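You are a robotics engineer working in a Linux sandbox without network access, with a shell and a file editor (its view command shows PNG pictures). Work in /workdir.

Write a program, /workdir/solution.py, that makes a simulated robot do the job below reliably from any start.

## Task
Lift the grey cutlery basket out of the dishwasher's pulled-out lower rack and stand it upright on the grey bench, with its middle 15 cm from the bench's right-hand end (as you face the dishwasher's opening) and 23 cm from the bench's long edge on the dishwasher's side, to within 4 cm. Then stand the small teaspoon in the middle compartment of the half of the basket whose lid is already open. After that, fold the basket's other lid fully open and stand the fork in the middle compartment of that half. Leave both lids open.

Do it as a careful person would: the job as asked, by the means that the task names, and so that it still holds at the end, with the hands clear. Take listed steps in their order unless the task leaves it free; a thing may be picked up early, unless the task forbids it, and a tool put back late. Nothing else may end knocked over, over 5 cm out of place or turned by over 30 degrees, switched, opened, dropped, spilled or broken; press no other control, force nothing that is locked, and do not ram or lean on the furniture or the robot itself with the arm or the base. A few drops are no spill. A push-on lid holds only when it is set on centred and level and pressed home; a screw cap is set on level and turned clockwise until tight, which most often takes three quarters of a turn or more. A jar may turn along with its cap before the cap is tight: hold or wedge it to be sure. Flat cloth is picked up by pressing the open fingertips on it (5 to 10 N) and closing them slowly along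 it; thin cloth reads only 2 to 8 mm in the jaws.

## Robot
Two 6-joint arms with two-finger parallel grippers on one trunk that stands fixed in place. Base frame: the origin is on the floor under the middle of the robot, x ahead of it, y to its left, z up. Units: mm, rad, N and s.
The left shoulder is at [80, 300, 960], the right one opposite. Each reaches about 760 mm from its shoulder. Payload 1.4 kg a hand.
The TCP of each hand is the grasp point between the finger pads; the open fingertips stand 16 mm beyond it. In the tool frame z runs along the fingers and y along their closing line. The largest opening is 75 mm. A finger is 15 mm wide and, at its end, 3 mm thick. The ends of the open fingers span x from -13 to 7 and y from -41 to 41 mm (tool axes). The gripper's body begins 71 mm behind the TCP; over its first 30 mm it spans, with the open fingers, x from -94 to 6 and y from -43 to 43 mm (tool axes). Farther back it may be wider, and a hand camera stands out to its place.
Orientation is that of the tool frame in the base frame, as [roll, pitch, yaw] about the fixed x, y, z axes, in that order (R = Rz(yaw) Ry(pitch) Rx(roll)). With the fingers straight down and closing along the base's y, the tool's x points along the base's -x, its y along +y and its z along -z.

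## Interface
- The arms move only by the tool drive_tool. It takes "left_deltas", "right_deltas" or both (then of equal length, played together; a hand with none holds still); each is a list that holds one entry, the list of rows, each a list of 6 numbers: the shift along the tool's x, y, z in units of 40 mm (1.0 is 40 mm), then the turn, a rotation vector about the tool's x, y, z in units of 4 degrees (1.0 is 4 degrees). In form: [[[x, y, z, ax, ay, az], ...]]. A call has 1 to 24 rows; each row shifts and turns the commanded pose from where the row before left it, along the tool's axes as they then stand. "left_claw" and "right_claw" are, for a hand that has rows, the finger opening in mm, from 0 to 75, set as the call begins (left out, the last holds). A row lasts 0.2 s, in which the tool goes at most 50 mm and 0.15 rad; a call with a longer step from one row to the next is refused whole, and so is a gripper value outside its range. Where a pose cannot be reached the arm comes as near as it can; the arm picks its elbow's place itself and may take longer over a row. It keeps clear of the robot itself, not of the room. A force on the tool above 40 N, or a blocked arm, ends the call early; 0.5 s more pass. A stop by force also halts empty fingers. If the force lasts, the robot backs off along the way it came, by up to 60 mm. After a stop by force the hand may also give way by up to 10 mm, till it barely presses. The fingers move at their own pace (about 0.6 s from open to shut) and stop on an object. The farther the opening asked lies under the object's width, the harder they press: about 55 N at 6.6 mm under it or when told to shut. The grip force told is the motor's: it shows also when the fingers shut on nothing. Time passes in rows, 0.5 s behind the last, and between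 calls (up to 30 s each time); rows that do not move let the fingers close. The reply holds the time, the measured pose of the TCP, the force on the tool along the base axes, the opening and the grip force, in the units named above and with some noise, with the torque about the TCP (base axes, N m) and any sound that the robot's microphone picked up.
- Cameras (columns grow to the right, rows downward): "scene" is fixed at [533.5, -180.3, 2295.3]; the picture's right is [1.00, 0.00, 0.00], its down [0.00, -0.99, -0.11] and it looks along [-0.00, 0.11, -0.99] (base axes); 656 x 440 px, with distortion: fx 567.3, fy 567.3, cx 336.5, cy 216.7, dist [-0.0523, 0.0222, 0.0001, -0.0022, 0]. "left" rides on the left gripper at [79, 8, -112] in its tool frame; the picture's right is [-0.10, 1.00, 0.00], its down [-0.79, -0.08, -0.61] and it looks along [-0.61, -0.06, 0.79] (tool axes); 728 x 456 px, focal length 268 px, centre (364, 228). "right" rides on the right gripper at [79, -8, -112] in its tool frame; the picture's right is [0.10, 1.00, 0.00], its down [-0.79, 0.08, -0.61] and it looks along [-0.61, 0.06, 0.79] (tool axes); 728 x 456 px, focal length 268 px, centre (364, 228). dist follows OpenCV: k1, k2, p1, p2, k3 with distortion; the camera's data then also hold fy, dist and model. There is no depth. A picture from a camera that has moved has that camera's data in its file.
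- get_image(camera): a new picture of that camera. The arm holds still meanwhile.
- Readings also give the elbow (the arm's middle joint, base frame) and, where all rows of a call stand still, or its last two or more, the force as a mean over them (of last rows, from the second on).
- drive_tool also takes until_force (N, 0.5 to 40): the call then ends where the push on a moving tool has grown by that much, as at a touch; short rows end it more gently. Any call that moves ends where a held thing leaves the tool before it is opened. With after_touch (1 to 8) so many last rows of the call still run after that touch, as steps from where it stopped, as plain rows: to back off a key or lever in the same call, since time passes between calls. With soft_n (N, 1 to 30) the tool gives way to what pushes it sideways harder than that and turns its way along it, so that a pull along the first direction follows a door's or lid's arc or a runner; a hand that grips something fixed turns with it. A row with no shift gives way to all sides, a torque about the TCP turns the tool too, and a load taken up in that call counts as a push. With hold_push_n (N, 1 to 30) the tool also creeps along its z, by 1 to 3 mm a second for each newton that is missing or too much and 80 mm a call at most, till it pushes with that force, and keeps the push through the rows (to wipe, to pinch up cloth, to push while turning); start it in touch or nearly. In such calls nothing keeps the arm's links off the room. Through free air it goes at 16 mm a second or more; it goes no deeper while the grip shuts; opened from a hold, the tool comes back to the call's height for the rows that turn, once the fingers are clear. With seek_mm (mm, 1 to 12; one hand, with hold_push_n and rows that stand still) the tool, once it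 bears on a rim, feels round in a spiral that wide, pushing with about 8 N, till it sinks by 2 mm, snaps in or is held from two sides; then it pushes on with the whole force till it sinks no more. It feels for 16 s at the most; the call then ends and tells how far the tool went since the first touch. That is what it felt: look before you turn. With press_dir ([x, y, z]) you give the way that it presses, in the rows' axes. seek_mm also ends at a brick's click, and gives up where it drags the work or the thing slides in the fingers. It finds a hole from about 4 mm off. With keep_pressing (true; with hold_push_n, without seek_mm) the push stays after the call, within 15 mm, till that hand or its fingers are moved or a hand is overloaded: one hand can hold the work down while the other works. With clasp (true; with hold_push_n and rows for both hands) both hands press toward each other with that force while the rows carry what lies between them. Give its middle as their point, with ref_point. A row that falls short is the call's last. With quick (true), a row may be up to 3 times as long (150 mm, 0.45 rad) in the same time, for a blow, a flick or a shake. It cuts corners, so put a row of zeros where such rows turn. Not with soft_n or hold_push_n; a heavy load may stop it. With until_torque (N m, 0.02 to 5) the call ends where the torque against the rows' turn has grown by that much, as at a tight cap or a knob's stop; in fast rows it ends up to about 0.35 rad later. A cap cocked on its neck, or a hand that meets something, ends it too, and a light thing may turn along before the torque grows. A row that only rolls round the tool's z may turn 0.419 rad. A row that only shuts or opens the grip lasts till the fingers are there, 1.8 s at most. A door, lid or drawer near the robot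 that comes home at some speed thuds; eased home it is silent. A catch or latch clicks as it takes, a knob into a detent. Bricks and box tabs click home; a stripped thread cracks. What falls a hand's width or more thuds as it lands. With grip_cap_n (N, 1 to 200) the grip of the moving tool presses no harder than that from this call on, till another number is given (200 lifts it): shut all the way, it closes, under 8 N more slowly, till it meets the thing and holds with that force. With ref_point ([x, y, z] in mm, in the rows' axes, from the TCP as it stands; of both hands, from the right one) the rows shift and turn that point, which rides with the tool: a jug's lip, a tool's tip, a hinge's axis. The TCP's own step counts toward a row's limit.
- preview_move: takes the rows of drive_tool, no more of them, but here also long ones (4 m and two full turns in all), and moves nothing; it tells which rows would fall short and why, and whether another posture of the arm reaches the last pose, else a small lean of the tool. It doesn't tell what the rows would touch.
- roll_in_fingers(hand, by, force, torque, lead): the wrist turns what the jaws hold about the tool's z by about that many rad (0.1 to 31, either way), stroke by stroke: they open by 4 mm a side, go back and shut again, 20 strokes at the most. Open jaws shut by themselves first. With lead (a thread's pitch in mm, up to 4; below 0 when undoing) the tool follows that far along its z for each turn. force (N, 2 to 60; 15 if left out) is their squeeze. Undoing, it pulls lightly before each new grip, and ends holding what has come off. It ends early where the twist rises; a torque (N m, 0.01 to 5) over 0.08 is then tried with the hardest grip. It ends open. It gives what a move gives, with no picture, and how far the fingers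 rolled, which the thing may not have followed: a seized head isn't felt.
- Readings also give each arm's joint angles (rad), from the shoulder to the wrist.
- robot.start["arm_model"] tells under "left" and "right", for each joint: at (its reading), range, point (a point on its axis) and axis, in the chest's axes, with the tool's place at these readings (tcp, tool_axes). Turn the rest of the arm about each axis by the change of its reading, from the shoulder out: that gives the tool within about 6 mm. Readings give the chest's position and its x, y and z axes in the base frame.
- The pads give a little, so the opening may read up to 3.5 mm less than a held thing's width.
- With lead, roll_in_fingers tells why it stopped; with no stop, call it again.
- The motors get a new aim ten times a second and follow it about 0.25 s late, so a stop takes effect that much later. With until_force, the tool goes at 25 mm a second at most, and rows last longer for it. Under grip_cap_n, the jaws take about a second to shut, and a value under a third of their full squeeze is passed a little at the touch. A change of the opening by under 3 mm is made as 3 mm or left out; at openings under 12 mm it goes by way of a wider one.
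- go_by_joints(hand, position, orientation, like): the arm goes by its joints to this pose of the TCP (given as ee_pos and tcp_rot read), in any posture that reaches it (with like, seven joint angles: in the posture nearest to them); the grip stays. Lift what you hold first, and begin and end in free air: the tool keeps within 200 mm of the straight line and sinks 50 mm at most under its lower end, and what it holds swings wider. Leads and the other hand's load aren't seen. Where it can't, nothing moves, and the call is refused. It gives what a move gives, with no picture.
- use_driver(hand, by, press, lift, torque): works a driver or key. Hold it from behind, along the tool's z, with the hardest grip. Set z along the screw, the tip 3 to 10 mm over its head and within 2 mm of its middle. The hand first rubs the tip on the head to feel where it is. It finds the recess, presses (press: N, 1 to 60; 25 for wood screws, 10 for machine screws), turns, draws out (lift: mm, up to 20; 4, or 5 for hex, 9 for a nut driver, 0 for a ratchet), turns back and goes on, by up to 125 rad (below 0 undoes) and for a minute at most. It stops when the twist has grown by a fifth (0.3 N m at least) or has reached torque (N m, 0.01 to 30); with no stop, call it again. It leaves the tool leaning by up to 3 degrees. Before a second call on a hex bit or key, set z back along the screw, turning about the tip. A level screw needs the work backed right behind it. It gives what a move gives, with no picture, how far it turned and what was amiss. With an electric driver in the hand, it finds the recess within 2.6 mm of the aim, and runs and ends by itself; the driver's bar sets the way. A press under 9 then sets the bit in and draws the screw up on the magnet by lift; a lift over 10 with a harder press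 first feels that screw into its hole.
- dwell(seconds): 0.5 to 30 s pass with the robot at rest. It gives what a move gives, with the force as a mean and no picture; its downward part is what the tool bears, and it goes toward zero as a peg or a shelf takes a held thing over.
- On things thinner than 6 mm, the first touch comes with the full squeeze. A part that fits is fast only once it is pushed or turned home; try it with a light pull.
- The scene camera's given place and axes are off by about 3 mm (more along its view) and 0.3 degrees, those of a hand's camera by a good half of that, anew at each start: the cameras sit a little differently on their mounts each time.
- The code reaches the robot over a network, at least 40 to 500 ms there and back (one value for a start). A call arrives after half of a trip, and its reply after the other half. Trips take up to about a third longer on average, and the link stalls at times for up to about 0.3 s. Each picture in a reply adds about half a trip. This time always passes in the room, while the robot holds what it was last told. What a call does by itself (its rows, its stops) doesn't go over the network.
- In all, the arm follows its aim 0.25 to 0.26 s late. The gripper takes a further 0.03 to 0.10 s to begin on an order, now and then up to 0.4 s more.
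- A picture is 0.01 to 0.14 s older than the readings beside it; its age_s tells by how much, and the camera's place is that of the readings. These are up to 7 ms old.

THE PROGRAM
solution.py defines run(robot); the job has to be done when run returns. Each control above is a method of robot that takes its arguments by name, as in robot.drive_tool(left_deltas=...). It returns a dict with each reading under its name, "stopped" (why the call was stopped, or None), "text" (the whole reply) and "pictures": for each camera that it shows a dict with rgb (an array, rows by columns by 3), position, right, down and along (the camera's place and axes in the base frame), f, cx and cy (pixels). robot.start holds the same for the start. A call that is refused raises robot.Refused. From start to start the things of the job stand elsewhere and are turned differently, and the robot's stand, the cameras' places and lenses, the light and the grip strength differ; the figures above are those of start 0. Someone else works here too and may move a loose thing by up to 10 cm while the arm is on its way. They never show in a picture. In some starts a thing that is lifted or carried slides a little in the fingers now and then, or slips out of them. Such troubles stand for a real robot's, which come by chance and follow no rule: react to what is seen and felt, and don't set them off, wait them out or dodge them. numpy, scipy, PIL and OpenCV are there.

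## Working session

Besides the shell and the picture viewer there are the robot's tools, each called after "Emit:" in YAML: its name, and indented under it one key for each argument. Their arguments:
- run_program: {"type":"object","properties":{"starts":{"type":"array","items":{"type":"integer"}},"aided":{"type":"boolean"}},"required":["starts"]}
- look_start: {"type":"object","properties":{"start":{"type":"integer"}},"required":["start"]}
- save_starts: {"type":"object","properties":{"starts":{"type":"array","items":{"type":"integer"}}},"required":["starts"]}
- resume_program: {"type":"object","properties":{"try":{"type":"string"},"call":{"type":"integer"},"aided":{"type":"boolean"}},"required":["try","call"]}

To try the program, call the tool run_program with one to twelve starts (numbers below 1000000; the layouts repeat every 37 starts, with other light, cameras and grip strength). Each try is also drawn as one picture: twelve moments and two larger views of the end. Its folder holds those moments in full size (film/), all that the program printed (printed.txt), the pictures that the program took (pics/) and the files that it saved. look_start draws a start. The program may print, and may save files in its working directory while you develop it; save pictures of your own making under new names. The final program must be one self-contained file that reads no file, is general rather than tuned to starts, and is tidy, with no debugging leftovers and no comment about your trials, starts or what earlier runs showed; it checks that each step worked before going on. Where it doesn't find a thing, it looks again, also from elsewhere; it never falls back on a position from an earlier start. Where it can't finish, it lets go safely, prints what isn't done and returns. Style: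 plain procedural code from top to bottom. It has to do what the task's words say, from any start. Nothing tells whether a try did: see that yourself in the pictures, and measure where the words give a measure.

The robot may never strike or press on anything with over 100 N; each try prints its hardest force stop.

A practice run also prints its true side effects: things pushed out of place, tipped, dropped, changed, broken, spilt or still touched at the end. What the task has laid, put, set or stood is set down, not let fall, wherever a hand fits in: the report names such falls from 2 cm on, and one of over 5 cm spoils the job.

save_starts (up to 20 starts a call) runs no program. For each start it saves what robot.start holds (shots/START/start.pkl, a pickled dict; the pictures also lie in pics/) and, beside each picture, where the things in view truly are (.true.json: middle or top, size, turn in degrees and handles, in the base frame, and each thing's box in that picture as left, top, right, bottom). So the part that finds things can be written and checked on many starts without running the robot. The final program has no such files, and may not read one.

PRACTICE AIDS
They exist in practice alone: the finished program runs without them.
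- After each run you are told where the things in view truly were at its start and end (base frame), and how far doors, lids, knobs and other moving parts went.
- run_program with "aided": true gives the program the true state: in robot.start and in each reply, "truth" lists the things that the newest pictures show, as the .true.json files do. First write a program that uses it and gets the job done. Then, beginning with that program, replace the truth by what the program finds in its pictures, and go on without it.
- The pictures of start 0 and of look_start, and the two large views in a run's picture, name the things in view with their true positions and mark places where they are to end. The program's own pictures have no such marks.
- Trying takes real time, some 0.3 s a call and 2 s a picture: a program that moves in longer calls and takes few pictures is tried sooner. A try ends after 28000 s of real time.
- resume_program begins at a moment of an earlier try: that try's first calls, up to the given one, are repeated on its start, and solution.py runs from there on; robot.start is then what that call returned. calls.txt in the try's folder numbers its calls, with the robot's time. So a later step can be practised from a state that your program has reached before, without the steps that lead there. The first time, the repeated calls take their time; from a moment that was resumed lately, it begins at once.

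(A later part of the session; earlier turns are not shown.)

Emit:
run_program:
  starts: [49,37,64,51,45,42,91,53]
  aided: true

```text
start 49: the program ran to its end; ended at 775 s after 433 calls; force stops 0; side effects: none; picture: runs/028_start49/film.png
truly, at the start (base frame, mm): cutlery basket middle [746.0, -286.0, 946.0], turned 165.0 degrees; loading bench top [1050.0, 35.0, 710.0], turned -180.0 degrees; teaspoon middle [393.0, 112.0, 717.0], turned 73.0 degrees; right basket lid middle [699.0, -274.0, 965.0], turned to -0.0 degrees (shut 0.0, open 86.0); fork middle [332.0, 281.0, 721.0], turned -153.0 degrees; basket middle right well top [709.0, -276.0, 840.0], turned 165.0 degrees; steel dishwasher lower rack middle [760.0, -342.0, 880.0], slid to 525.0 (shut 0.0, open 525.0); left basket lid middle [760.0, -290.0, 1001.0], turned to 86.0 degrees (shut 0.0, open 86.0); steel dishwasher door middle [767.0, -316.0, 764.0], turned to 90.0 degrees (shut 0.0, open 90.0)
truly, at the end (base frame, mm): cutlery basket middle [746.0, -286.0, 946.0], turned 165.0 degrees; loading bench top [1050.0, 35.0, 710.0], turned -180.0 degrees; teaspoon middle [388.0, 120.0, 717.0], turned 59.0 degrees; right basket lid middle [699.0, -274.0, 965.0], turned to -0.0 degrees (shut 0.0, open 86.0); fork middle [332.0, 281.0, 721.0], turned -153.0 degrees; basket middle right well top [709.0, -276.0, 840.0], turned 165.0 degrees
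truly, parts that move: right basket lid turns from 0 (shut) to 86 (open) degrees: -0 at the start, -0 to -0 on the way, -0 at the end; steel dishwasher lower rack slides from 0 (shut) to 525 (open) mm: 525 at the start, 525 to 525 on the way, 525 at the end; left basket lid turns from 0 (shut) to 86 (open) degrees: 86 at the start, 86 to 86 on the way, 86 at the end; steel dishwasher door turns from 0 (shut) to 90 (open) degrees: 90 at the start, 90 to 90 on the way, 90 at the end; steel dishwasher tablet cover slides from 0 (shut) to 66 (open) mm: 66 at the start, 66 to 66 on the way, 66 at the end
 tracked [378.5 113.6 708.3] 59.41657897184264 0.5093468118134694
233 touch l t 423.2 p [355.9  76.7 723.8] err [-0.6  0.6  6.5] [ 0.5 -0.4 -0.1] F [-1.6, 3.1, 4.9] open 49.9
sits [-43.   -0.3  15.5] [-43.5   0.   18.9] 7.2
RESULT -37 56 rest (18, 23.0) [7.2] ['the left arm was stopped: stopped in row 6 (left hand): the held thing left pick_up']
find teaspoon [374.6 124.6 710. ] [('teaspoon', np.float64(0.51), array([374., 127.])), ('fork', np.float64(0.42), array([324., 278.])), ('fork', np.float64(0.11), array([240., 225.]))]
teaspoon seen [368.3 122.3 706.4] 62.42442483364686
teaspoon tracked [368.7 118.4 704.4] 62.605508674945874 0.49785816399617144
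260 touch l t 471.5 p [343.9  69.7 724.1] err [ 0.2 -0.4  6.8] [ 0.2 -0.2  0. ] F [-1.7, 4.3, 4.5] open 50.1
sits [-55.2  -1.6  19.9] [-54.5   0.   18.9] 7.5
in hand 0.55 [ 2.5  1.5 -0.4] [-0.5  0.  -0.8]
RESULT -48 56 rest (13, 21.0) [7.5] [7.7, (13, 22.0), 7.7, 7.5]
teaspoon seen [382.7 123.7 704.5] 59.42141980518233
teaspoon tracked [382.4 117.  703.7] 59.192996422889145 0.5276226060102961
296 touch l t 535.2 p [361.1  78.2 724.1] err [ 1.  -1.5  7.6] [-0.  -0.2  0.2] F [-2.6, 2.9, 4.9] open 49.7
sits [-44.9  -3.9  20.5] [-43.5   0.   18.9] 7.2
in hand 0.57 [ 3.1 -0.2 -0.8] [-0.7  0.1 -2.4]
RESULT -37 56 rest (13, 21.0) [7.2] [7.0, (10, 20.0), 7.0, 7.0]
teaspoon seen [384.4 106.1 716.1] 59.09100142003198
teaspoon tracked [381.6 109.5 714.2] 59.39147645864964 0.5007509103822689
333 touch l t 598.6 p [354.7  62.1 724.5] err [ 0.9 -0.5  5.4] [-0.1 -0.2  0. ] F [-3.1, 4.1, 4.3] open 50.1
sits [-54.6  -0.9  10.4] [-54.5   0.   18.9] 7.7
in hand 0.7 [5.6 2.4 0.1] [ 0.2 -0.1  1. ]
RESULT -48 56 rest (5, 16.0) [7.7] [7.7, (3, 15.0), 7.7, 7.7]
teaspoon seen [386.4 106.2 714.2] 59.382548191959906
teaspoon tracked [383.1 111.1 712.2] 60.21602618180967 0.45014681844449245
371 touch l t 664.0 p [365.8  82.5 723.8] err [-0.2  1.3  6.8] [0.7 0.  0.2] F [-3.1, 4.3, 5.8] open 49.5
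sits [-33.7  -2.2  11.6] [-34.5   0.   18.9] 7.0
in hand 0.67 [ 3.3  1.7 -0.1] [-0.3  0.   1.5]
RESULT -28 56 rest (18, 23.0) [7.0] [7.0, (6, 20.0), 7.0, 7.0]
teaspoon seen [385.4 116.1 710.5] 60.66312469204114
teaspoon tracked [378.1 109.7 711.6] 60.77021213984013 0.3511142515634026
413 touch l t 730.7 p [359.5  72.5 724.2] err [ 1.3 -1.6  7.8] [ 0.1 -0.3  0.1] F [-3.2, 5.1, 6.3] open 49.8
sits [-41.1  -3.8  12.9] [-40.8   0.   18.7] 7.0
in hand 0.5 [9.9 0.4 0.1] [-0.4  0.  -2.3]
RESULT -37 66 rest (13, 21.0) [7.0] [7.0, (13, 23.0), 7.0, 7.0]

start 37: the program ran to its end; ended at 876 s after 413 calls; force stops 0; side effects: none; picture: runs/028_start37/film.png
truly, at the start (base frame, mm): cutlery basket middle [696.0, -236.0, 946.0], turned 165.0 degrees; loading bench top [1000.0, 85.0, 710.0], turned -180.0 degrees; teaspoon middle [428.0, 250.0, 717.0], turned -57.0 degrees; right basket lid middle [649.0, -224.0, 965.0], turned to -0.0 degrees (shut 0.0, open 86.0); fork middle [223.0, 226.0, 721.0], turned 66.0 degrees; basket middle right well top [659.0, -226.0, 840.0], turned 165.0 degrees; steel dishwasher lower rack middle [710.0, -292.0, 880.0], slid to 525.0 (shut 0.0, open 525.0); left basket lid middle [710.0, -240.0, 1001.0], turned to 86.0 degrees (shut 0.0, open 86.0); steel dishwasher door middle [717.0, -266.0, 764.0], turned to 90.0 degrees (shut 0.0, open 90.0)
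truly, at the end (base frame, mm): cutlery basket middle [696.0, -236.0, 946.0], turned 165.0 degrees; loading bench top [1000.0, 85.0, 710.0], turned -180.0 degrees; teaspoon middle [427.0, 256.0, 718.0], turned -76.0 degrees; right basket lid middle [649.0, -224.0, 965.0], turned to -0.0 degrees (shut 0.0, open 86.0); fork middle [223.0, 226.0, 721.0], turned 66.0 degrees
truly, parts that move: right basket lid turns from 0 (shut) to 86 (open) degrees: -0 at the start, -0 to -0 on the way, -0 at the end; steel dishwasher lower rack slides from 0 (shut) to 525 (open) mm: 525 at the start, 525 to 525 on the way, 525 at the end; left basket lid turns from 0 (shut) to 86 (open) degrees: 86 at the start, 86 to 86 on the way, 86 at the end; steel dishwasher door turns from 0 (shut) to 90 (open) degrees: 90 at the start, 90 to 90 on the way, 90 at the end; steel dishwasher tablet cover slides from 0 (shut) to 66 (open) mm: 66 at the start, 66 to 66 on the way, 66 at the end
teaspoon tracked [444.5 252.9 698.8] -72.98628891353543 0.4013914550461964
228 touch l t 489.3 p [431.5 293.7 727.4] err [-0.3 -0.7  7.8] [-0.9 -0.4 -0.1] F [-3.3, -0.3, 5.2] open 49.7
sits [-41.9   1.   29.7] [-43.5   0.   18.9] 2.0
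in hand 0.09 [-3.7  2.4 -0.1] [-0.4 -0.   1.5]
RESULT -37 56 rest (150, 42.0) [2.0] [2.0, (85, 45.0), 2.0, 2.0]
teaspoon seen [439.9 258.4 707.8] -65.85504305918862
teaspoon tracked [439.9 262.3 706.9] -69.15713507969156 0.27433784180034093
262 touch l t 559.4 p [426.  299.5 728.1] err [ 0.6 -0.9  8.6] [-1.   0.1 -0.1] F [-2.3, -1.0, 6.2] open 49.8
sits [-38.9   4.2  21. ] [-40.8   0.   18.7] 2.0
RESULT -37 66 rest (155, 40.0) [2.0] ['the left arm was stopped: stopped in row 1 (left hand): the held thing left pick_up/glide']
find teaspoon [427.4 305.8 710. ] [('teaspoon', np.float64(0.51), array([422., 307.])), ('fork', np.float64(0.13), array([227., 215.]))]
teaspoon seen [423.1 309.8 706.2] -55.557211864660495
teaspoon tracked [422.6 309.5 706.6] -56.093677127502204 0.3273989173932136
290 touch l t 612.6 p [404.5 337.4 727.7] err [ 1.1 -0.7  8.2] [-2.  -0.4  0.6] F [-6.1, -1.6, 8.6] open 49.5
sits [-32.2   4.1  20.8] [-34.5   0.   18.9] 7.2
in hand 0.35 [-2.2  0.8 -0.6] [-0.3  0.4 -0. ]
RESULT -28 56 rest (176, 22.0) [7.2] [7.2, (167, 30.0), 7.2, 7.2]
teaspoon seen [430.8 246.9 707.9] -78.48724823743234
teaspoon tracked [431.3 250.6 707.6] -77.57023008555394 0.29157388838106857
326 touch l t 686.0 p [423.9 288.9 727.6] err [ 1.4 -1.6  7.4] [-1.1 -0.1  0.4] F [-6.6, -1.1, 8.4] open 49.8
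sits [-39.2   2.2  19.8] [-40.8   0.   18.7] 8.1
in hand 0.58 [ 2.9  0.5 -0.4] [-0.2  0.  -0.2]
RESULT -37 66 rest (176, 22.0) [8.1] [8.1, (174, 26.0), 8.1, 8.1]
teaspoon seen [433.1 247.8 703.4] -81.29878676998696
teaspoon tracked [432.2 250.2 703.1] -80.39393262823577 0.26240203053016525
362 touch l t 758.0 p [425.9 304.2 727.3] err [2.9 0.3 7.4] [-0.2 -0.2  0.1] F [-4.2, -1.0, 7.0] open 50.1
sits [-53.8   2.6  24.2] [-54.5   0.   18.9] 8.2
in hand 0.59 [ 1.   0.5 -0.4] [-0.2  0.2 -0.9]
RESULT -48 56 rest (176, 22.0) [8.2] [8.2, (176, 23.0), 8.2, 8.2]
teaspoon seen [433.4 249.  705.4] -71.75994072330155
teaspoon tracked [432.6 253.6 705.7] -71.94397958302658 0.3027083667440594
395 touch l t 827.5 p [418.5 294.1 727.7] err [-0.6 -0.8  5.2] [-0.8 -0.  -0.1] F [-4.6, -2.1, 5.6] open 49.9
sits [-43.   3.  22.] [-43.5   0.   18.9] 7.9
in hand 0.47 [ 1.5  0.8 -1.3] [-0.1  0.4 -0.6]
RESULT -37 56 rest (176, 22.0) [7.9] [7.9, (175, 24.0), 7.5, 7.5]

start 64: the program ran to its end; ended at 874 s after 511 calls; force stops 0; side effects: none; picture: runs/028_start64/film.png
truly, at the start (base frame, mm): cutlery basket middle [746.0, -236.0, 946.0], turned 165.0 degrees; loading bench top [1050.0, 85.0, 710.0], turned -180.0 degrees; teaspoon middle [587.0, 198.0, 717.0], turned -49.0 degrees; right basket lid middle [699.0, -224.0, 965.0], turned to -0.0 degrees (shut 0.0, open 86.0); fork middle [366.0, 210.0, 721.0], turned 9.0 degrees; basket middle right well top [709.0, -226.0, 840.0], turned 165.0 degrees
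truly, at the end (base frame, mm): cutlery basket middle [746.0, -236.0, 946.0], turned 165.0 degrees; loading bench top [1050.0, 85.0, 710.0], turned -180.0 degrees; teaspoon middle [572.0, 233.0, 717.0], turned -75.0 degrees; right basket lid middle [699.0, -224.0, 965.0], turned to -0.0 degrees (shut 0.0, open 86.0); fork middle [366.0, 210.0, 721.0], turned 9.0 degrees; steel dishwasher tablet cover middle [803.0, -22.0, 814.0], slid to 66.0 (shut 0.0, open 66.0)
truly, parts that move: right basket lid turns from 0 (shut) to 86 (open) degrees: -0 at the start, -0 to -0 on the way, -0 at the end; steel dishwasher tablet cover slides from 0 (shut) to 66 (open) mm: 66 at the start, 66 to 66 on the way, 66 at the end; steel dishwasher cover release key slides from 0 (shut) to 2 (open) mm: -0 at the start, -0 to -0 on the way, -0 at the end

teaspoon seen [573.4 229.1 712.6] -75.03795659352255
teaspoon tracked [569.8 230.8 713.6] -75.42017736622107 0.1877465015241716
340 touch l t 569.6 p [555.  282.1 727.7] err [-1.1 -1.3  5.3] [-0.1  0.2 -0.1] F [-6.1, -0.9, 4.0] open 49.9
sits [-52.8   2.   14.5] [-54.5   0.   18.9] 7.0
RESULT -48 56 rest (13, 21.0) [7.0] ['the left arm was stopped: stopped in row 5 (left hand): the held thing left pick_up']
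find teaspoon [594.7 231.9 710. ] [('teaspoon', np.float64(0.52), array([594., 231.])), ('fork', np.float64(0.32), array([379., 209.])), ('fork', np.float64(0.16), array([610., 124.])), ('fork', np.float64(0.14), array([635., 148.]))]
teaspoon seen [598.  230.9 710.4] -70.34514210334805
teaspoon tracked [597.5 233.  709.4] -70.81690139321857 0.2691536369049807
365 touch l t 617.7 p [585.2 271.8 728.3] err [1.1 0.3 6.2] [ 0.1 -0.   0. ] F [-7.1, -1.3, 4.4] open 50.2
sits [-40.1   1.1  19.5] [-40.8   0.   18.7] 1.9
in hand 0.1 [1.1 2.4 0. ] [-0.5 -0.2 -1.5]
RESULT -37 66 rest (150, 42.0) [1.9] [1.9, (86, 48.0), 1.9, 1.9]
find teaspoon [558.7 227.5 710. ] [('teaspoon', np.float64(0.45), array([556., 226.]))]
teaspoon seen [561.  224.8 709.5] -89.74923090063814
teaspoon tracked [558.1 227.4 710.6] -91.43777952085085 0.2363330478101036
417 touch l t 711.7 p [564.5 263.1 728.3] err [ 5.5  1.3 16.8] [ 0.2 -0.7  0.2] F [-9.0, -1.9, 5.5] open 49.9
sits [-36.2   3.9  17.3] [-34.5   0.   18.9] 7.0
in hand 0.45 [ 3.4  0.  -0.1] [-0.7  0.3 -2.1]
RESULT -28 56 rest (13, 21.0) [7.0] [7.0, (9, 20.0), 0.0, 'the left arm was stopped: stopped in row 1 (left hand): the held thing left ']
find teaspoon [567.3 214.1 710. ] [('teaspoon', np.float64(0.48), array([565., 212.])), ('fork', np.float64(0.46), array([367., 207.])), ('fork', np.float64(0.1), array([456., 231.]))]
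teaspoon seen [563.5 214.5 712. ] -96.56829773119378
teaspoon tracked [565.9 214.9 714.9] -96.79974822585605 0.3539452801137868
453 touch l t 786.9 p [574.2 266.1 727.9] err [ 2.  -1.6 10.7] [-0.1 -0.5 -0.3] F [-4.9, 0.9, 4.8] open 50.6
sits [-52.5   1.8  12.7] [-53.2   0.   16.4] 8.0
in hand 0.0 [-0.  0.  0.] [0. 0. 0.]
teaspoon seen [568.  225.8 711. ] -72.00551970695426
teaspoon tracked [565.7 227.3 711.9] -73.20483850685302 0.295723139362169
490 touch l t 829.6 p [551.8 279.7 727.9] err [1.9 0.2 7.1] [-0.5 -0.3 -0.3] F [-10.4, -2.4, 6.0] open 50.2
sits [-53.9   4.5  16.2] [-54.5   0.   18.9] 7.7
in hand 0.68 [ 1.6 -1.6 -0.2] [ 0.1  0.  -1.9]
RESULT -48 56 rest (5, 16.0) [7.7] [7.7, (6, 21.0), 7.7, 7.7]

start 51: the program ran to its end; ended at 871 s after 481 calls; force stops 0; side effects: none; picture: runs/028_start51/film.png
truly, at the start (base frame, mm): cutlery basket middle [696.0, -236.0, 946.0], turned 165.0 degrees; loading bench top [1000.0, 85.0, 710.0], turned -180.0 degrees; teaspoon middle [522.0, 174.0, 717.0], turned -40.0 degrees; right basket lid middle [649.0, -224.0, 965.0], turned to -0.0 degrees (shut 0.0, open 86.0); fork middle [261.0, 250.0, 721.0], turned 146.0 degrees; basket middle right well top [659.0, -226.0, 840.0], turned 165.0 degrees; steel dishwasher lower rack middle [710.0, -292.0, 880.0], slid to 525.0 (shut 0.0, open 525.0); left basket lid middle [710.0, -240.0, 1001.0], turned to 86.0 degrees (shut 0.0, open 86.0); steel dishwasher door middle [717.0, -266.0, 764.0], turned to 90.0 degrees (shut 0.0, open 90.0)
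truly, at the end (base frame, mm): cutlery basket middle [696.0, -236.0, 946.0], turned 165.0 degrees; loading bench top [1000.0, 85.0, 710.0], turned -180.0 degrees; teaspoon middle [504.0, 231.0, 718.0], turned -78.0 degrees; right basket lid middle [649.0, -224.0, 965.0], turned to -0.0 degrees (shut 0.0, open 86.0); fork middle [261.0, 250.0, 721.0], turned 146.0 degrees; basket middle right well top [659.0, -226.0, 840.0], turned 165.0 degrees; steel dishwasher tablet cover middle [753.0, -22.0, 814.0], slid to 66.0 (shut 0.0, open 66.0)
truly, parts that move: right basket lid turns from 0 (shut) to 86 (open) degrees: -0 at the start, -0 to -0 on the way, -0 at the end; steel dishwasher lower rack slides from 0 (shut) to 525 (open) mm: 525 at the start, 525 to 525 on the way, 525 at the end; left basket lid turns from 0 (shut) to 86 (open) degrees: 86 at the start, 86 to 86 on the way, 86 at the end; steel dishwasher door turns from 0 (shut) to 90 (open) degrees: 90 at the start, 90 to 90 on the way, 90 at the end; steel dishwasher tablet cover slides from 0 (shut) to 66 (open) mm: 66 at the start, 66 to 66 on the way, 66 at the end; steel dishwasher cover release key slides from 0 (shut) to 2 (open) mm: -0 at the start, -0 to -0 on the way, -0 at the end
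and 0.36 [-16.8  -1.6  -0.3] [ 0.   0.1 -1.1]
RESULT -48 56 rest (176, 22.0) [8.2] [8.2, (158, 65.0), 8.2, 8.2]
teaspoon seen [498.9 220.5 707.5] -76.31055220361304
teaspoon tracked [499.6 223.2 707.3] -76.25064609470766 0.2898884453853573
283 touch l t 501.7 p [490.2 262.5 726.2] err [ 0.3 -0.3  6.1] [-0.3 -0.3  0.1] F [-5.0, -1.2, 5.9] open 50.0
sits [-39.5  -0.4  18.6] [-40.8   0.   18.7] 7.8
in hand 0.59 [ 2.7 -1.  -0.5] [-0.2  0.1  0.3]
RESULT -37 66 rest (176, 22.0) [7.8] [7.8, (176, 25.0), 7.8, 7.8]
teaspoon seen [500.1 225.2 706.2] -73.33591014230926
teaspoon tracked [501.2 226.4 703.9] -73.56672280502863 0.34245310374602655
319 touch l t 567.4 p [492.1 260.1 724.7] err [0.8 0.7 8. ] [-1.3  0.2  0. ] F [-7.6, -1.6, 6.1] open 50.0
sits [-34.   -0.6  20.7] [-34.5   0.   18.9] 7.5
in hand 0.4 [-0.9 -1.  -1.1] [0.  0.3 0.1]
RESULT -28 56 rest (176, 22.0) [7.5] [7.5, (174, 28.0), 7.5, 7.5]
teaspoon seen [508.9 223.9 701.8] -79.35651000718984
teaspoon tracked [508.  226.8 702.5] -78.37700229698136 0.3422590086788056
352 touch l t 630.0 p [500.7 259.5 724.7] err [-0.4 -1.1  5.4] [-1.1  0.2  0.2] F [-6.2, -1.4, 5.6] open 50.0
sits [-33.4  -0.8  22.3] [-34.5   0.   18.9] 7.5
in hand 0.41 [-0.8 -0.9 -0.9] [0.  0.3 0.3]
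RESULT -28 56 rest (176, 22.0) [7.5] [7.5, (174, 27.0), 7.5, 7.5]
teaspoon seen [508.  224.1 704.2] -75.2894257772518
teaspoon tracked [510.3 226.6 704.2] -77.10289108250309 0.33852749654585884
386 touch l t 693.0 p [502.  265.6 725. ] err [ 0.8 -0.7  8.1] [-1.  -0.1 -0.1] F [-5.3, -0.9, 5.2] open 50.0
sits [-38.6   5.7  22.3] [-40.8   0.   18.7] 1.7
in hand 0.05 [ 0.3 -2.  -0.2] [-0.4  0.  -0.3]
RESULT -37 66 rest (155, 40.0) [1.7] [1.7, (90, 40.0), 1.7, 1.7]
teaspoon seen [501.  224.5 699.2] -80.31381190293632
teaspoon tracked [501.2 224.4 700.6] -80.42460715243043 0.3673819471972328
424 touch l t 759.4 p [493.8 267.1 724.6] err [-0.2 -0.2  7.2] [-0.7  0.3  0.1] F [-2.6, 0.2, 5.0] open 49.6
sits [-42.3  -2.1  23.7] [-43.5   0.   18.9] 7.8
in hand 0.4 [-0.5 -0.7 -1.1] [-0.1  0.3 -0.2]
RESULT -37 56 rest (176, 22.0) [7.8] [7.8, (175, 25.0), 7.8, 7.8]
teaspoon seen [512.  226.1 698.8] -81.78548359575173
teaspoon tracked [510.3 226.9 699.4] -80.44351144879784 0.3406023840682359
458 touch l t 822.2 p [504.  280.6 725.1] err [2.7 0.  8.8] [-0.8 -0.5 -0. ] F [-5.1, -1.3, 4.1] open 50.0
sits [-53.5   1.6  25. ] [-54.5   0.   18.9] 8.2
in hand 0.32 [-19.4  -2.4  -0.2] [-0.2  0.  -1.8]
RESULT -48 56 rest (176, 22.0) [8.2] [8.5, (156, 70.0), 8.5, 8.2]

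start 45: the program ran to its end; ended at 834 s after 463 calls; force stops 0; side effects: none; picture: runs/028_start45/film.png
truly, at the start (base frame, mm): cutlery basket middle [696.0, -236.0, 946.0], turned 165.0 degrees; loading bench top [1000.0, 85.0, 710.0], turned -180.0 degrees; teaspoon middle [559.0, 200.0, 717.0], turned 11.0 degrees; right basket lid middle [649.0, -224.0, 965.0], turned to -0.0 degrees (shut 0.0, open 86.0); fork middle [334.0, 124.0, 721.0], turned 3.0 degrees; basket middle right well top [659.0, -226.0, 840.0], turned 165.0 degrees; steel dishwasher lower rack middle [710.0, -292.0, 880.0], slid to 525.0 (shut 0.0, open 525.0); left basket lid middle [710.0, -240.0, 1001.0], turned to 86.0 degrees (shut 0.0, open 86.0); steel dishwasher door middle [717.0, -266.0, 764.0], turned to 90.0 degrees (shut 0.0, open 90.0)
truly, at the end (base frame, mm): cutlery basket middle [696.0, -236.0, 946.0], turned 165.0 degrees; loading bench top [1000.0, 85.0, 710.0], turned -180.0 degrees; teaspoon middle [429.0, 293.0, 717.0], turned -89.0 degrees; right basket lid middle [649.0, -224.0, 965.0], turned to -0.0 degrees (shut 0.0, open 86.0); fork middle [334.0, 124.0, 721.0], turned 3.0 degrees
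truly, parts that move: right basket lid turns from 0 (shut) to 86 (open) degrees: -0 at the start, -0 to -0 on the way, -0 at the end; steel dishwasher lower rack slides from 0 (shut) to 525 (open) mm: 525 at the start, 525 to 525 on the way, 525 at the end; left basket lid turns from 0 (shut) to 86 (open) degrees: 86 at the start, 86 to 86 on the way, 86 at the end; steel dishwasher door turns from 0 (shut) to 90 (open) degrees: 90 at the start, 90 to 90 on the way, 90 at the end; steel dishwasher tablet cover slides from 0 (shut) to 66 (open) mm: 66 at the start, 66 to 66 on the way, 66 at the end; steel dishwasher cover release key slides from 0 (shut) to 2 (open) mm: -0 at the start, -0 to -0 on the way, -0 at the end
] [-34.5   0.   18.9] 6.8
in hand 0.66 [3.9 0.4 0.2] [ 0.5 -0.1  2.3]
RESULT -28 56 rest (18, 23.0) [6.8] [6.8, (11, 22.0), 6.6, 6.6]
teaspoon seen [450.8 287.1 711.2] -74.2815605557505
teaspoon tracked [450.4 289.6 714.3] -75.9567705543127 0.151104425440871
264 touch l t 472.9 p [444.1 330.8 729.7] err [3.6 1.7 6.7] [-0.1 -0.9 -0. ] F [-3.2, -0.7, 5.9] open 49.8
sits [-40.8   1.1  15.1] [-40.8   0.   18.7] 7.0
in hand 0.66 [ 3.2 -0.7 -0.3] [ 0.3  0.1 -1.5]
RESULT -37 66 rest (13, 21.0) [7.0] [7.0, (5, 19.0), 7.0, 7.0]
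teaspoon seen [450.9 284.6 717.2] -74.26660232213665
teaspoon tracked [451.8 285.3 715.1] -74.40717442194976 0.28080493425822295
304 touch l t 539.4 p [440.9 339.2 729.5] err [3.7 1.4 9.5] [-0.1 -0.3  0. ] F [-6.9, -1.7, 8.0] open 50.2
sits [-54.5   5.6  14.3] [-54.5   0.   18.9] 7.8
in hand 0.64 [ 6.5 -2.1  0.2] [-0.  -0.1 -1.6]
RESULT -48 56 rest (0, 14.0) [7.8] [7.8, (2, 17.0), 7.7, 7.7]
teaspoon seen [452.3 287.3 713.6] -75.42990719966744
teaspoon tracked [452.2 287.3 713. ] -74.93408493498953 0.34032964799064314
338 touch l t 600.4 p [438.2 340.  729.3] err [0.1 0.1 7.4] [-0.7  0.1  0.3] F [-3.8, -1.1, 4.6] open 49.8
sits [-53.7  -1.2  16.3] [-54.5   0.   18.9] 7.7
in hand 0.67 [ 4.2  0.7 -0.3] [0.2 0.  2.4]
RESULT -48 56 rest (18, 23.0) [7.7] [7.7, (20, 27.0), 7.7, 1.2]
teaspoon seen [462.7 287.2 707.1] -70.98582078481961
teaspoon tracked [461.4 291.1 709.2] -74.34958808828011 0.17916671910918552
372 touch l t 661.7 p [450.4 331.6 729.6] err [-0.1  1.3  7.7] [-0.4  0.  -0.2] F [-4.0, -2.3, 5.8] open 50.0
sits [-42.5   0.9  20.5] [-40.8   0.   18.7] 7.1
in hand 0.57 [ 5.4 -0.5 -0.1] [ 0.2  0.1 -1.6]
RESULT -37 66 rest (13, 21.0) [7.1] [7.0, (9, 22.0), 7.0, 7.0]
teaspoon seen [455.  282.7 713.7] -76.36356813537752
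teaspoon tracked [454.9 283.  714.4] -75.51219563985555 0.3300209491290645
408 touch l t 725.7 p [443.8 324.  729.4] err [-0.2 -1.1  6.2] [-0.3  0.2  0.2] F [-4.4, -0.3, 4.7] open 50.2
sits [-42.2   1.6  15. ] [-43.5   0.   18.9] 7.3
in hand 0.57 [ 2.3  0.3 -0.3] [-0.1  0.   0.8]
RESULT -37 56 rest (5, 16.0) [7.3] [7.3, (1, 18.0), 7.3, 7.3]
teaspoon seen [455.1 281.6 708.6] -75.8945704262107
teaspoon tracked [456.  284.1 709.9] -75.70920533040645 0.3564138467920049
446 touch l t 791.1 p [447.6 318.  729.6] err [0.  0.5 6.8] [-0.5 -0.3 -0.2] F [-4.0, -1.3, 4.1] open 50.2
sits [-34.2  -1.4  19.6] [-34.5   0.   18.9] 6.6
in hand 0.16 [ 4.2 -1.3 -0.1] [-0.4  0.1 -1.9]
RESULT -28 56 rest (13, 21.0) [6.6] [1.5, (85, 41.0), 1.5, 1.5]

start 42: the program ran to its end; ended at 994 s after 463 calls; force stops 0; side effects: none; picture: runs/028_start42/film.png
truly, at the start (base frame, mm): cutlery basket middle [696.0, -286.0, 946.0], turned 165.0 degrees; loading bench top [1000.0, 35.0, 710.0], turned -180.0 degrees; teaspoon middle [509.0, 199.0, 717.0], turned 136.0 degrees; basket middle left well top [734.0, -296.0, 840.0], turned 165.0 degrees; right basket lid middle [649.0, -274.0, 965.0], turned to -0.0 degrees (shut 0.0, open 86.0); fork middle [321.0, 310.0, 721.0], turned -20.0 degrees; basket middle right well top [659.0, -276.0, 840.0], turned 165.0 degrees; steel dishwasher lower rack middle [710.0, -342.0, 880.0], slid to 525.0 (shut 0.0, open 525.0); left basket lid middle [710.0, -290.0, 1001.0], turned to 86.0 degrees (shut 0.0, open 86.0); steel dishwasher door middle [717.0, -316.0, 764.0], turned to 90.0 degrees (shut 0.0, open 90.0)
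truly, at the end (base frame, mm): cutlery basket middle [696.0, -286.0, 946.0], turned 165.0 degrees; loading bench top [1000.0, 35.0, 710.0], turned -180.0 degrees; teaspoon middle [408.0, 149.0, 717.0], turned 51.0 degrees; right basket lid middle [649.0, -274.0, 965.0], turned to -0.0 degrees (shut 0.0, open 86.0); fork middle [321.0, 310.0, 721.0], turned -20.0 degrees; basket middle right well top [659.0, -276.0, 840.0], turned 165.0 degrees; steel dishwasher tablet cover middle [753.0, -72.0, 814.0], slid to 66.0 (shut 0.0, open 66.0)
truly, parts that move: right basket lid turns from 0 (shut) to 86 (open) degrees: -0 at the start, -0 to -0 on the way, -0 at the end; steel dishwasher lower rack slides from 0 (shut) to 525 (open) mm: 525 at the start, 525 to 525 on the way, 525 at the end; left basket lid turns from 0 (shut) to 86 (open) degrees: 86 at the start, 86 to 86 on the way, 86 at the end; steel dishwasher door turns from 0 (shut) to 90 (open) degrees: 90 at the start, 90 to 90 on the way, 90 at the end; steel dishwasher tablet cover slides from 0 (shut) to 66 (open) mm: 66 at the start, 66 to 66 on the way, 66 at the end; steel dishwasher cover release key slides from 0 (shut) to 2 (open) mm: -0 at the start, -0 to -0 on the way, -0 at the end
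5   0.   18.9] 7.0
in hand 0.47 [ 2.1  2.5 -0.3] [-0.6  0.1  1.3]
RESULT -48 56 rest (13, 21.0) [7.0] [6.7, (13, 23.0), 7.7, 7.4]
teaspoon seen [396.8 146.7 711.6] 57.3921082078738
teaspoon tracked [397.1 145.2 709.5] 57.684883976122784 0.41589449530628103
272 touch l t 572.3 p [376.1 110.9 725.9] err [0.8 0.2 7.8] [ 0.5 -0.2  0.2] F [-3.2, 3.3, 5.9] open 50.4
sits [-40.1  -1.8  16.4] [-40.8   0.   18.7] 7.0
in hand 0.46 [ 2.8  0.4 -0.3] [0.4 0.1 3.1]
RESULT -37 66 rest (18, 23.0) [7.0] [7.0, (17, 25.0), 7.0, 6.7]
teaspoon seen [390.7 151.  702.8] 59.77178293630864
teaspoon tracked [390.1 152.8 703.5] 59.370380898673545 0.4294391573148762
304 touch l t 643.2 p [369.8 114.5 725.7] err [ 1.8 -0.8  5.3] [ 0.3 -0.3 -0.2] F [-1.3, -0.3, 3.6] open 49.7
sits [-43.5  -2.7  22.4] [-43.5   0.   18.9] 7.2
in hand 0.56 [-0.4  0.8 -0.4] [-0.1  0.   0.7]
RESULT -37 56 rest (5, 16.0) [7.2] [7.2, (2, 17.0), 7.2, 7.2]
teaspoon seen [394.4 143.3 706.1] 58.02549633682473
teaspoon tracked [393.1 144.5 707.3] 58.95666843603097 0.4941998184236291
336 touch l t 714.3 p [370.6 107.2 726. ] err [-0.1 -0.1  5.8] [-0.3  0.1  0.4] F [-1.3, 0.8, 3.6] open 49.9
sits [-44.1  -0.9  18.7] [-43.5   0.   18.9] 7.2
in hand 0.49 [ 1.7  0.8 -0.2] [ 0.1 -0.   1.2]
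RESULT -37 56 rest (18, 23.0) [7.2] [7.2, (12, 21.0), 7.0, 7.0]
teaspoon seen [390.1 151.4 707. ] 61.499596832807384
teaspoon tracked [389.2 151.8 706.1] 62.18553180784453 0.4909322358879884
369 touch l t 786.6 p [363.6 103.5 726.2] err [-0.3 -0.2  7.3] [ 0.8 -0.4 -0. ] F [-1.8, -0.4, 3.7] open 49.9
sits [-54.9  -1.7  19.9] [-54.5   0.   18.9] 7.7
in hand 0.53 [ 1.6  1.  -0.1] [-0.1  0.   0.5]
RESULT -48 56 rest (0, 14.0) [7.7] [7.7, (1, 17.0), 7.7, 7.7]
teaspoon seen [398.5 150.5 707.9] 58.92663551375796
teaspoon tracked [397.9 146.2 707.5] 59.090838459965745 0.42152594887251205
404 touch l t 862.3 p [377.3 109.8 726. ] err [ 0.3 -1.5  5.8] [-0.1 -0.3 -0.2] F [-4.0, 3.5, 4.9] open 49.7
sits [-42.1  -1.7  18.7] [-40.8   0.   18.7] 7.2
in hand 0.56 [ 3.9  0.6 -0.3] [-0.1  0.   2.5]
RESULT -37 66 rest (18, 23.0) [7.2] [7.0, (13, 22.0), 7.0, 7.0]
teaspoon seen [384.8 147.7 715.5] 60.308177251401624
teaspoon tracked [384.7 144.4 713.5] 59.691008639060485 0.33568418402434264
444 touch l t 942.2 p [368.3 113.4 725.8] err [ 1.  -1.3  7.4] [ 0.3 -0.4 -0.5] F [-3.0, 2.8, 4.1] open 49.9
sits [-34.5  -3.6  12.5] [-34.5   0.   18.9] 7.0
in hand 0.44 [ 5.1 -0.9 -0.7] [-0.9  0.3 -3.2]
RESULT -28 56 rest (13, 21.0) [7.0] [7.0, (13, 24.0), 1.2, 1.2]

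start 91: the program ran to its end; ended at 834 s after 441 calls; force stops 0; side effects: none; picture: runs/028_start91/film.png
truly, at the start (base frame, mm): cutlery basket middle [696.0, -236.0, 946.0], turned 165.0 degrees; loading bench top [1000.0, 85.0, 710.0], turned -180.0 degrees; teaspoon middle [413.0, 182.0, 717.0], turned -103.0 degrees; right basket lid middle [649.0, -224.0, 965.0], turned to -0.0 degrees (shut 0.0, open 86.0); fork middle [229.0, 208.0, 721.0], turned -56.0 degrees; basket middle right well top [659.0, -226.0, 840.0], turned 165.0 degrees; steel dishwasher lower rack middle [710.0, -292.0, 880.0], slid to 525.0 (shut 0.0, open 525.0); left basket lid middle [710.0, -240.0, 1001.0], turned to 86.0 degrees (shut 0.0, open 86.0); steel dishwasher door middle [717.0, -266.0, 764.0], turned to 90.0 degrees (shut 0.0, open 90.0)
truly, at the end (base frame, mm): cutlery basket middle [696.0, -236.0, 946.0], turned 165.0 degrees; loading bench top [1000.0, 85.0, 710.0], turned -180.0 degrees; teaspoon middle [436.0, 211.0, 718.0], turned -91.0 degrees; right basket lid middle [649.0, -224.0, 965.0], turned to -0.0 degrees (shut 0.0, open 86.0); fork middle [229.0, 208.0, 721.0], turned -56.0 degrees; basket middle right well top [659.0, -226.0, 840.0], turned 165.0 degrees; steel dishwasher tablet cover middle [753.0, -22.0, 814.0], slid to 66.0 (shut 0.0, open 66.0)
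truly, parts that move: right basket lid turns from 0 (shut) to 86 (open) degrees: -0 at the start, -0 to -0 on the way, -0 at the end; steel dishwasher lower rack slides from 0 (shut) to 525 (open) mm: 525 at the start, 525 to 525 on the way, 525 at the end; left basket lid turns from 0 (shut) to 86 (open) degrees: 86 at the start, 86 to 86 on the way, 86 at the end; steel dishwasher door turns from 0 (shut) to 90 (open) degrees: 90 at the start, 90 to 90 on the way, 90 at the end; steel dishwasher tablet cover slides from 0 (shut) to 66 (open) mm: 66 at the start, 66 to 66 on the way, 66 at the end
0.   18.9] 6.8
in hand 0.6 [ 3.2 -0.6 -0.3] [-0.3  0.1 -3.4]
RESULT -37 56 rest (13, 21.0) [6.8] [6.8, (10, 21.0), 6.8, 6.8]
teaspoon seen [429.8 192.6 715.3] -90.69146401375127
teaspoon tracked [428.5 192.4 715.3] -89.32703088310852 0.24361735435029025
250 touch l t 477.1 p [428.1 245.8 732.4] err [ 0.2 -1.   8.2] [-1.4  0.5  0.6] F [-4.4, -0.5, 5.2] open 49.8
sits [-53.4   1.4  16.8] [-54.5   0.   18.9] 8.0
in hand 0.71 [ 1.  -0.8  0.1] [ 0.  -0.  -0.4]
RESULT -48 56 rest (0, 14.0) [8.0] [8.0, (4, 21.0), 8.0, 8.0]
teaspoon seen [429.6 192.  715. ] -91.15585532211577
teaspoon tracked [428.8 192.8 714.3] -90.56004990267576 0.30271494188388054
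282 touch l t 537.6 p [428.  232.5 732.2] err [-1.1 -1.1  5.3] [-0.3  0.5  0.1] F [-6.1, -0.1, 6.6] open 49.8
sits [-40.1   3.   18.1] [-40.8   0.   18.7] 6.8
in hand 0.7 [ 3.4  0.5 -0.3] [0.3 0.  2.1]
RESULT -37 66 rest (18, 23.0) [6.8] [6.8, (16, 24.0), 6.8, 6.8]
teaspoon seen [439.5 189.7 713.1] -88.79669369959507
teaspoon tracked [438.2 189.3 715.4] -89.5451326982757 0.340509395060861
318 touch l t 601.5 p [438.5 223.3 732.6] err [ 0.6 -0.5  8.4] [-1.1  0.4  0.7] F [-3.8, -0.1, 5.8] open 49.8
sits [-33.6   0.9  17.3] [-34.5   0.   18.9] 6.8
in hand 0.15 [ 2.1 -1.  -0.1] [-0.1 -0.1 -2.5]
RESULT -28 56 rest (13, 21.0) [6.8] [1.5, (86, 40.0), 1.5, 1.5]
teaspoon seen [418.7 187.7 711.9] -100.00113344042397
teaspoon tracked [417.3 190.2 715.8] -102.9274654195557 0.24177674881850583
351 touch l t 662.0 p [428.9 242.8 733.3] err [-0.6 -0.6  8.7] [-0.1  0.3 -0.2] F [-3.4, -0.1, 5.7] open 49.8
sits [-53.2  -3.4  17.3] [-54.5   0.   18.9] 7.6
in hand 0.15 [3.4 5.2 0.2] [-0.4 -0.2  0.3]
RESULT -48 56 rest (13, 21.0) [7.6] [0.8, (88, 30.0), 0.8, 0.8]
teaspoon seen [430.7 182.1 715.8] -90.7697003473499
teaspoon tracked [430.4 185.6 717.1] -91.55594231949583 0.16093038360033912
387 touch l t 726.3 p [433.7 226.1 732.6] err [ 2.2 -0.3  6.8] [ 0.  -0.1 -0.2] F [-4.6, 0.3, 5.2] open 49.8
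sits [-40.4   1.8  15.4] [-40.8   0.   18.7] 6.8
in hand 0.64 [ 3.5 -0.1 -0.1] [-0.5  0.1 -0.7]
RESULT -37 66 rest (13, 21.0) [6.8] [6.8, (6, 20.0), 6.8, 6.8]
teaspoon seen [431.5 191.7 716.1] -90.86201999357219
teaspoon tracked [429.6 192.7 716.3] -91.8695130781952 0.3065439362608705
421 touch l t 788.6 p [432.6 236.7 733.3] err [1.6 0.5 8.1] [-0.8  0.1  0.2] F [-3.2, -0.2, 6.2] open 50.2
sits [-44.1  -0.6  16.7] [-43.5   0.   18.9] 6.8
in hand 0.39 [ 4.2 -1.7 -0.8] [-1.   0.1 -3.2]
RESULT -37 56 rest (13, 21.0) [6.8] [6.8, (14, 26.0), 0.8, 0.8]

start 53: the program ran to its end; ended at 1086 s after 545 calls; force stops 0; side effects: none; picture: runs/028_start53/film.png
truly, at the start (base frame, mm): cutlery basket middle [746.0, -286.0, 946.0], turned 165.0 degrees; loading bench top [1050.0, 35.0, 710.0], turned -180.0 degrees; teaspoon middle [463.0, 281.0, 717.0], turned 61.0 degrees; right basket lid middle [699.0, -274.0, 965.0], turned to -0.0 degrees (shut 0.0, open 86.0); fork middle [405.0, 75.0, 721.0], turned -169.0 degrees; basket middle right well top [709.0, -276.0, 840.0], turned 165.0 degrees; steel dishwasher lower rack middle [760.0, -342.0, 880.0], slid to 525.0 (shut 0.0, open 525.0); left basket lid middle [760.0, -290.0, 1001.0], turned to 86.0 degrees (shut 0.0, open 86.0); steel dishwasher door middle [767.0, -316.0, 764.0], turned to 90.0 degrees (shut 0.0, open 90.0)
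truly, at the end (base frame, mm): cutlery basket middle [746.0, -286.0, 946.0], turned 165.0 degrees; loading bench top [1050.0, 35.0, 710.0], turned -180.0 degrees; teaspoon middle [427.0, 298.0, 718.0], turned -59.0 degrees; right basket lid middle [699.0, -274.0, 965.0], turned to -0.0 degrees (shut 0.0, open 86.0); fork middle [405.0, 75.0, 721.0], turned -169.0 degrees; basket middle right well top [709.0, -276.0, 840.0], turned 165.0 degrees
truly, parts that move: right basket lid turns from 0 (shut) to 86 (open) degrees: -0 at the start, -0 to -0 on the way, -0 at the end; steel dishwasher lower rack slides from 0 (shut) to 525 (open) mm: 525 at the start, 525 to 525 on the way, 525 at the end; left basket lid turns from 0 (shut) to 86 (open) degrees: 86 at the start, 86 to 86 on the way, 86 at the end; steel dishwasher door turns from 0 (shut) to 90 (open) degrees: 90 at the start, 90 to 90 on the way, 90 at the end; steel dishwasher tablet cover slides from 0 (shut) to 66 (open) mm: 66 at the start, 66 to 66 on the way, 66 at the end
   18.9] 7.7
in hand 0.47 [ 0.8 -1.3 -0.3] [-0.3  0.1 -0.9]
RESULT -48 56 rest (13, 21.0) [7.7] [7.7, (12, 25.0), 7.7, 7.7]
teaspoon seen [416.3 295.6 714.3] -59.946689566954795
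teaspoon tracked [418.2 298.5 712.4] -59.079800692904634 0.2097860241779689
337 touch l t 690.2 p [396.2 335.8 719.3] err [ 0.4 -0.   6. ] [-0.9 -0.5  0.3] F [-3.4, -0.5, 6.0] open 49.6
sits [-41.9   2.9   6.4] [-43.5   0.   18.9] 7.6
in hand 0.51 [ 4.2 -1.7  0.3] [ 0.  -0.1  0.1]
RESULT -37 56 rest (0, 14.0) [7.6] [7.6, (1, 17.0), 7.4, 7.4]
teaspoon seen [415.2 292.1 711. ] -62.08286711671149
teaspoon tracked [418.9 293.1 712.2] -62.64209918732276 0.3696512435807603
374 touch l t 759.9 p [401.2 330.  720.1] err [1.  0.7 7.2] [-0.5 -0.2 -0.1] F [-3.9, -0.8, 9.2] open 50.0
sits [-39.6   4.2   7.9] [-40.8   0.   18.7] 6.9
in hand 0.55 [ 1.3  0.1 -0.1] [1.  0.  2.9]
RESULT -37 66 rest (18, 23.0) [6.9] [6.9, (18, 26.0), 6.7, 6.7]
teaspoon seen [420.  300.4 712.6] -57.28832462340967
teaspoon tracked [422.3 303.6 711.5] -56.83143162590057 0.22575229637752772
415 touch l t 832.5 p [397.7 339.1 719.1] err [-0.8 -0.9  6.8] [-1.  -0.3  0.4] F [-4.5, -0.5, 7.4] open 49.6
sits [-42.9   2.1   7.5] [-43.5   0.   18.9] 7.6
in hand 0.55 [ 2.9 -1.5 -0.2] [-0.1 -0.  -0.2]
RESULT -37 56 rest (0, 14.0) [7.6] [7.6, (2, 19.0), 7.4, 7.4]
teaspoon seen [427.7 292.4 698.3] -59.70405267212074
teaspoon tracked [428.8 294.5 697.4] -59.56360407694619 0.1889931213313055
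452 touch l t 901.5 p [410.2 330.2 720.2] err [2.1 0.5 6.1] [-0.3 -0.2  0.1] F [-3.7, -1.4, 7.5] open 49.8
sits [-39.2   3.9  23.3] [-40.8   0.   18.7] 6.7
in hand 0.04 [-9.   0.1  0. ] [-0.1  0.   0.4]
RESULT -37 66 rest (13, 21.0) [6.7] [1.5, (87, 49.0), 1.5, 1.5]
teaspoon seen [421.7 309.2 705.1] -65.5156182188654
teaspoon tracked [419.1 312.  703.3] -64.28731139540156 0.294114422255954
487 touch l t 967.8 p [395.6 361.4 718.8] err [0.1 0.3 6.7] [-1.3 -0.1  0.4] F [-5.0, -2.5, 7.7] open 49.4
sits [-54.5   1.8  15.5] [-54.5   0.   18.9] 8.3
in hand 0.67 [ 1.3 -0.9 -0.1] [-0.4  0.1 -0.6]
RESULT -48 56 rest (176, 22.0) [8.3] [8.3, (175, 27.0), 8.1, 8.1]
teaspoon seen [422.  292.3 705.2] -56.60677583558572
teaspoon tracked [420.6 295.5 705.3] -55.54300792092006 0.32614418975786597
525 touch l t 1037.7 p [401.7 321.9 718.7] err [ 0.5 -1.9  8.5] [-1.9 -0.5  0.3] F [-5.1, -1.9, 8.9] open 49.8
sits [-32.8   2.   13.3] [-34.5   0.   18.9] 7.6
in hand 0.48 [-1.2 -0.8 -1. ] [0.1 0.2 0.2]
RESULT -28 56 rest (176, 22.0) [7.6] [7.6, (174, 27.0), 7.6, 7.6]
```

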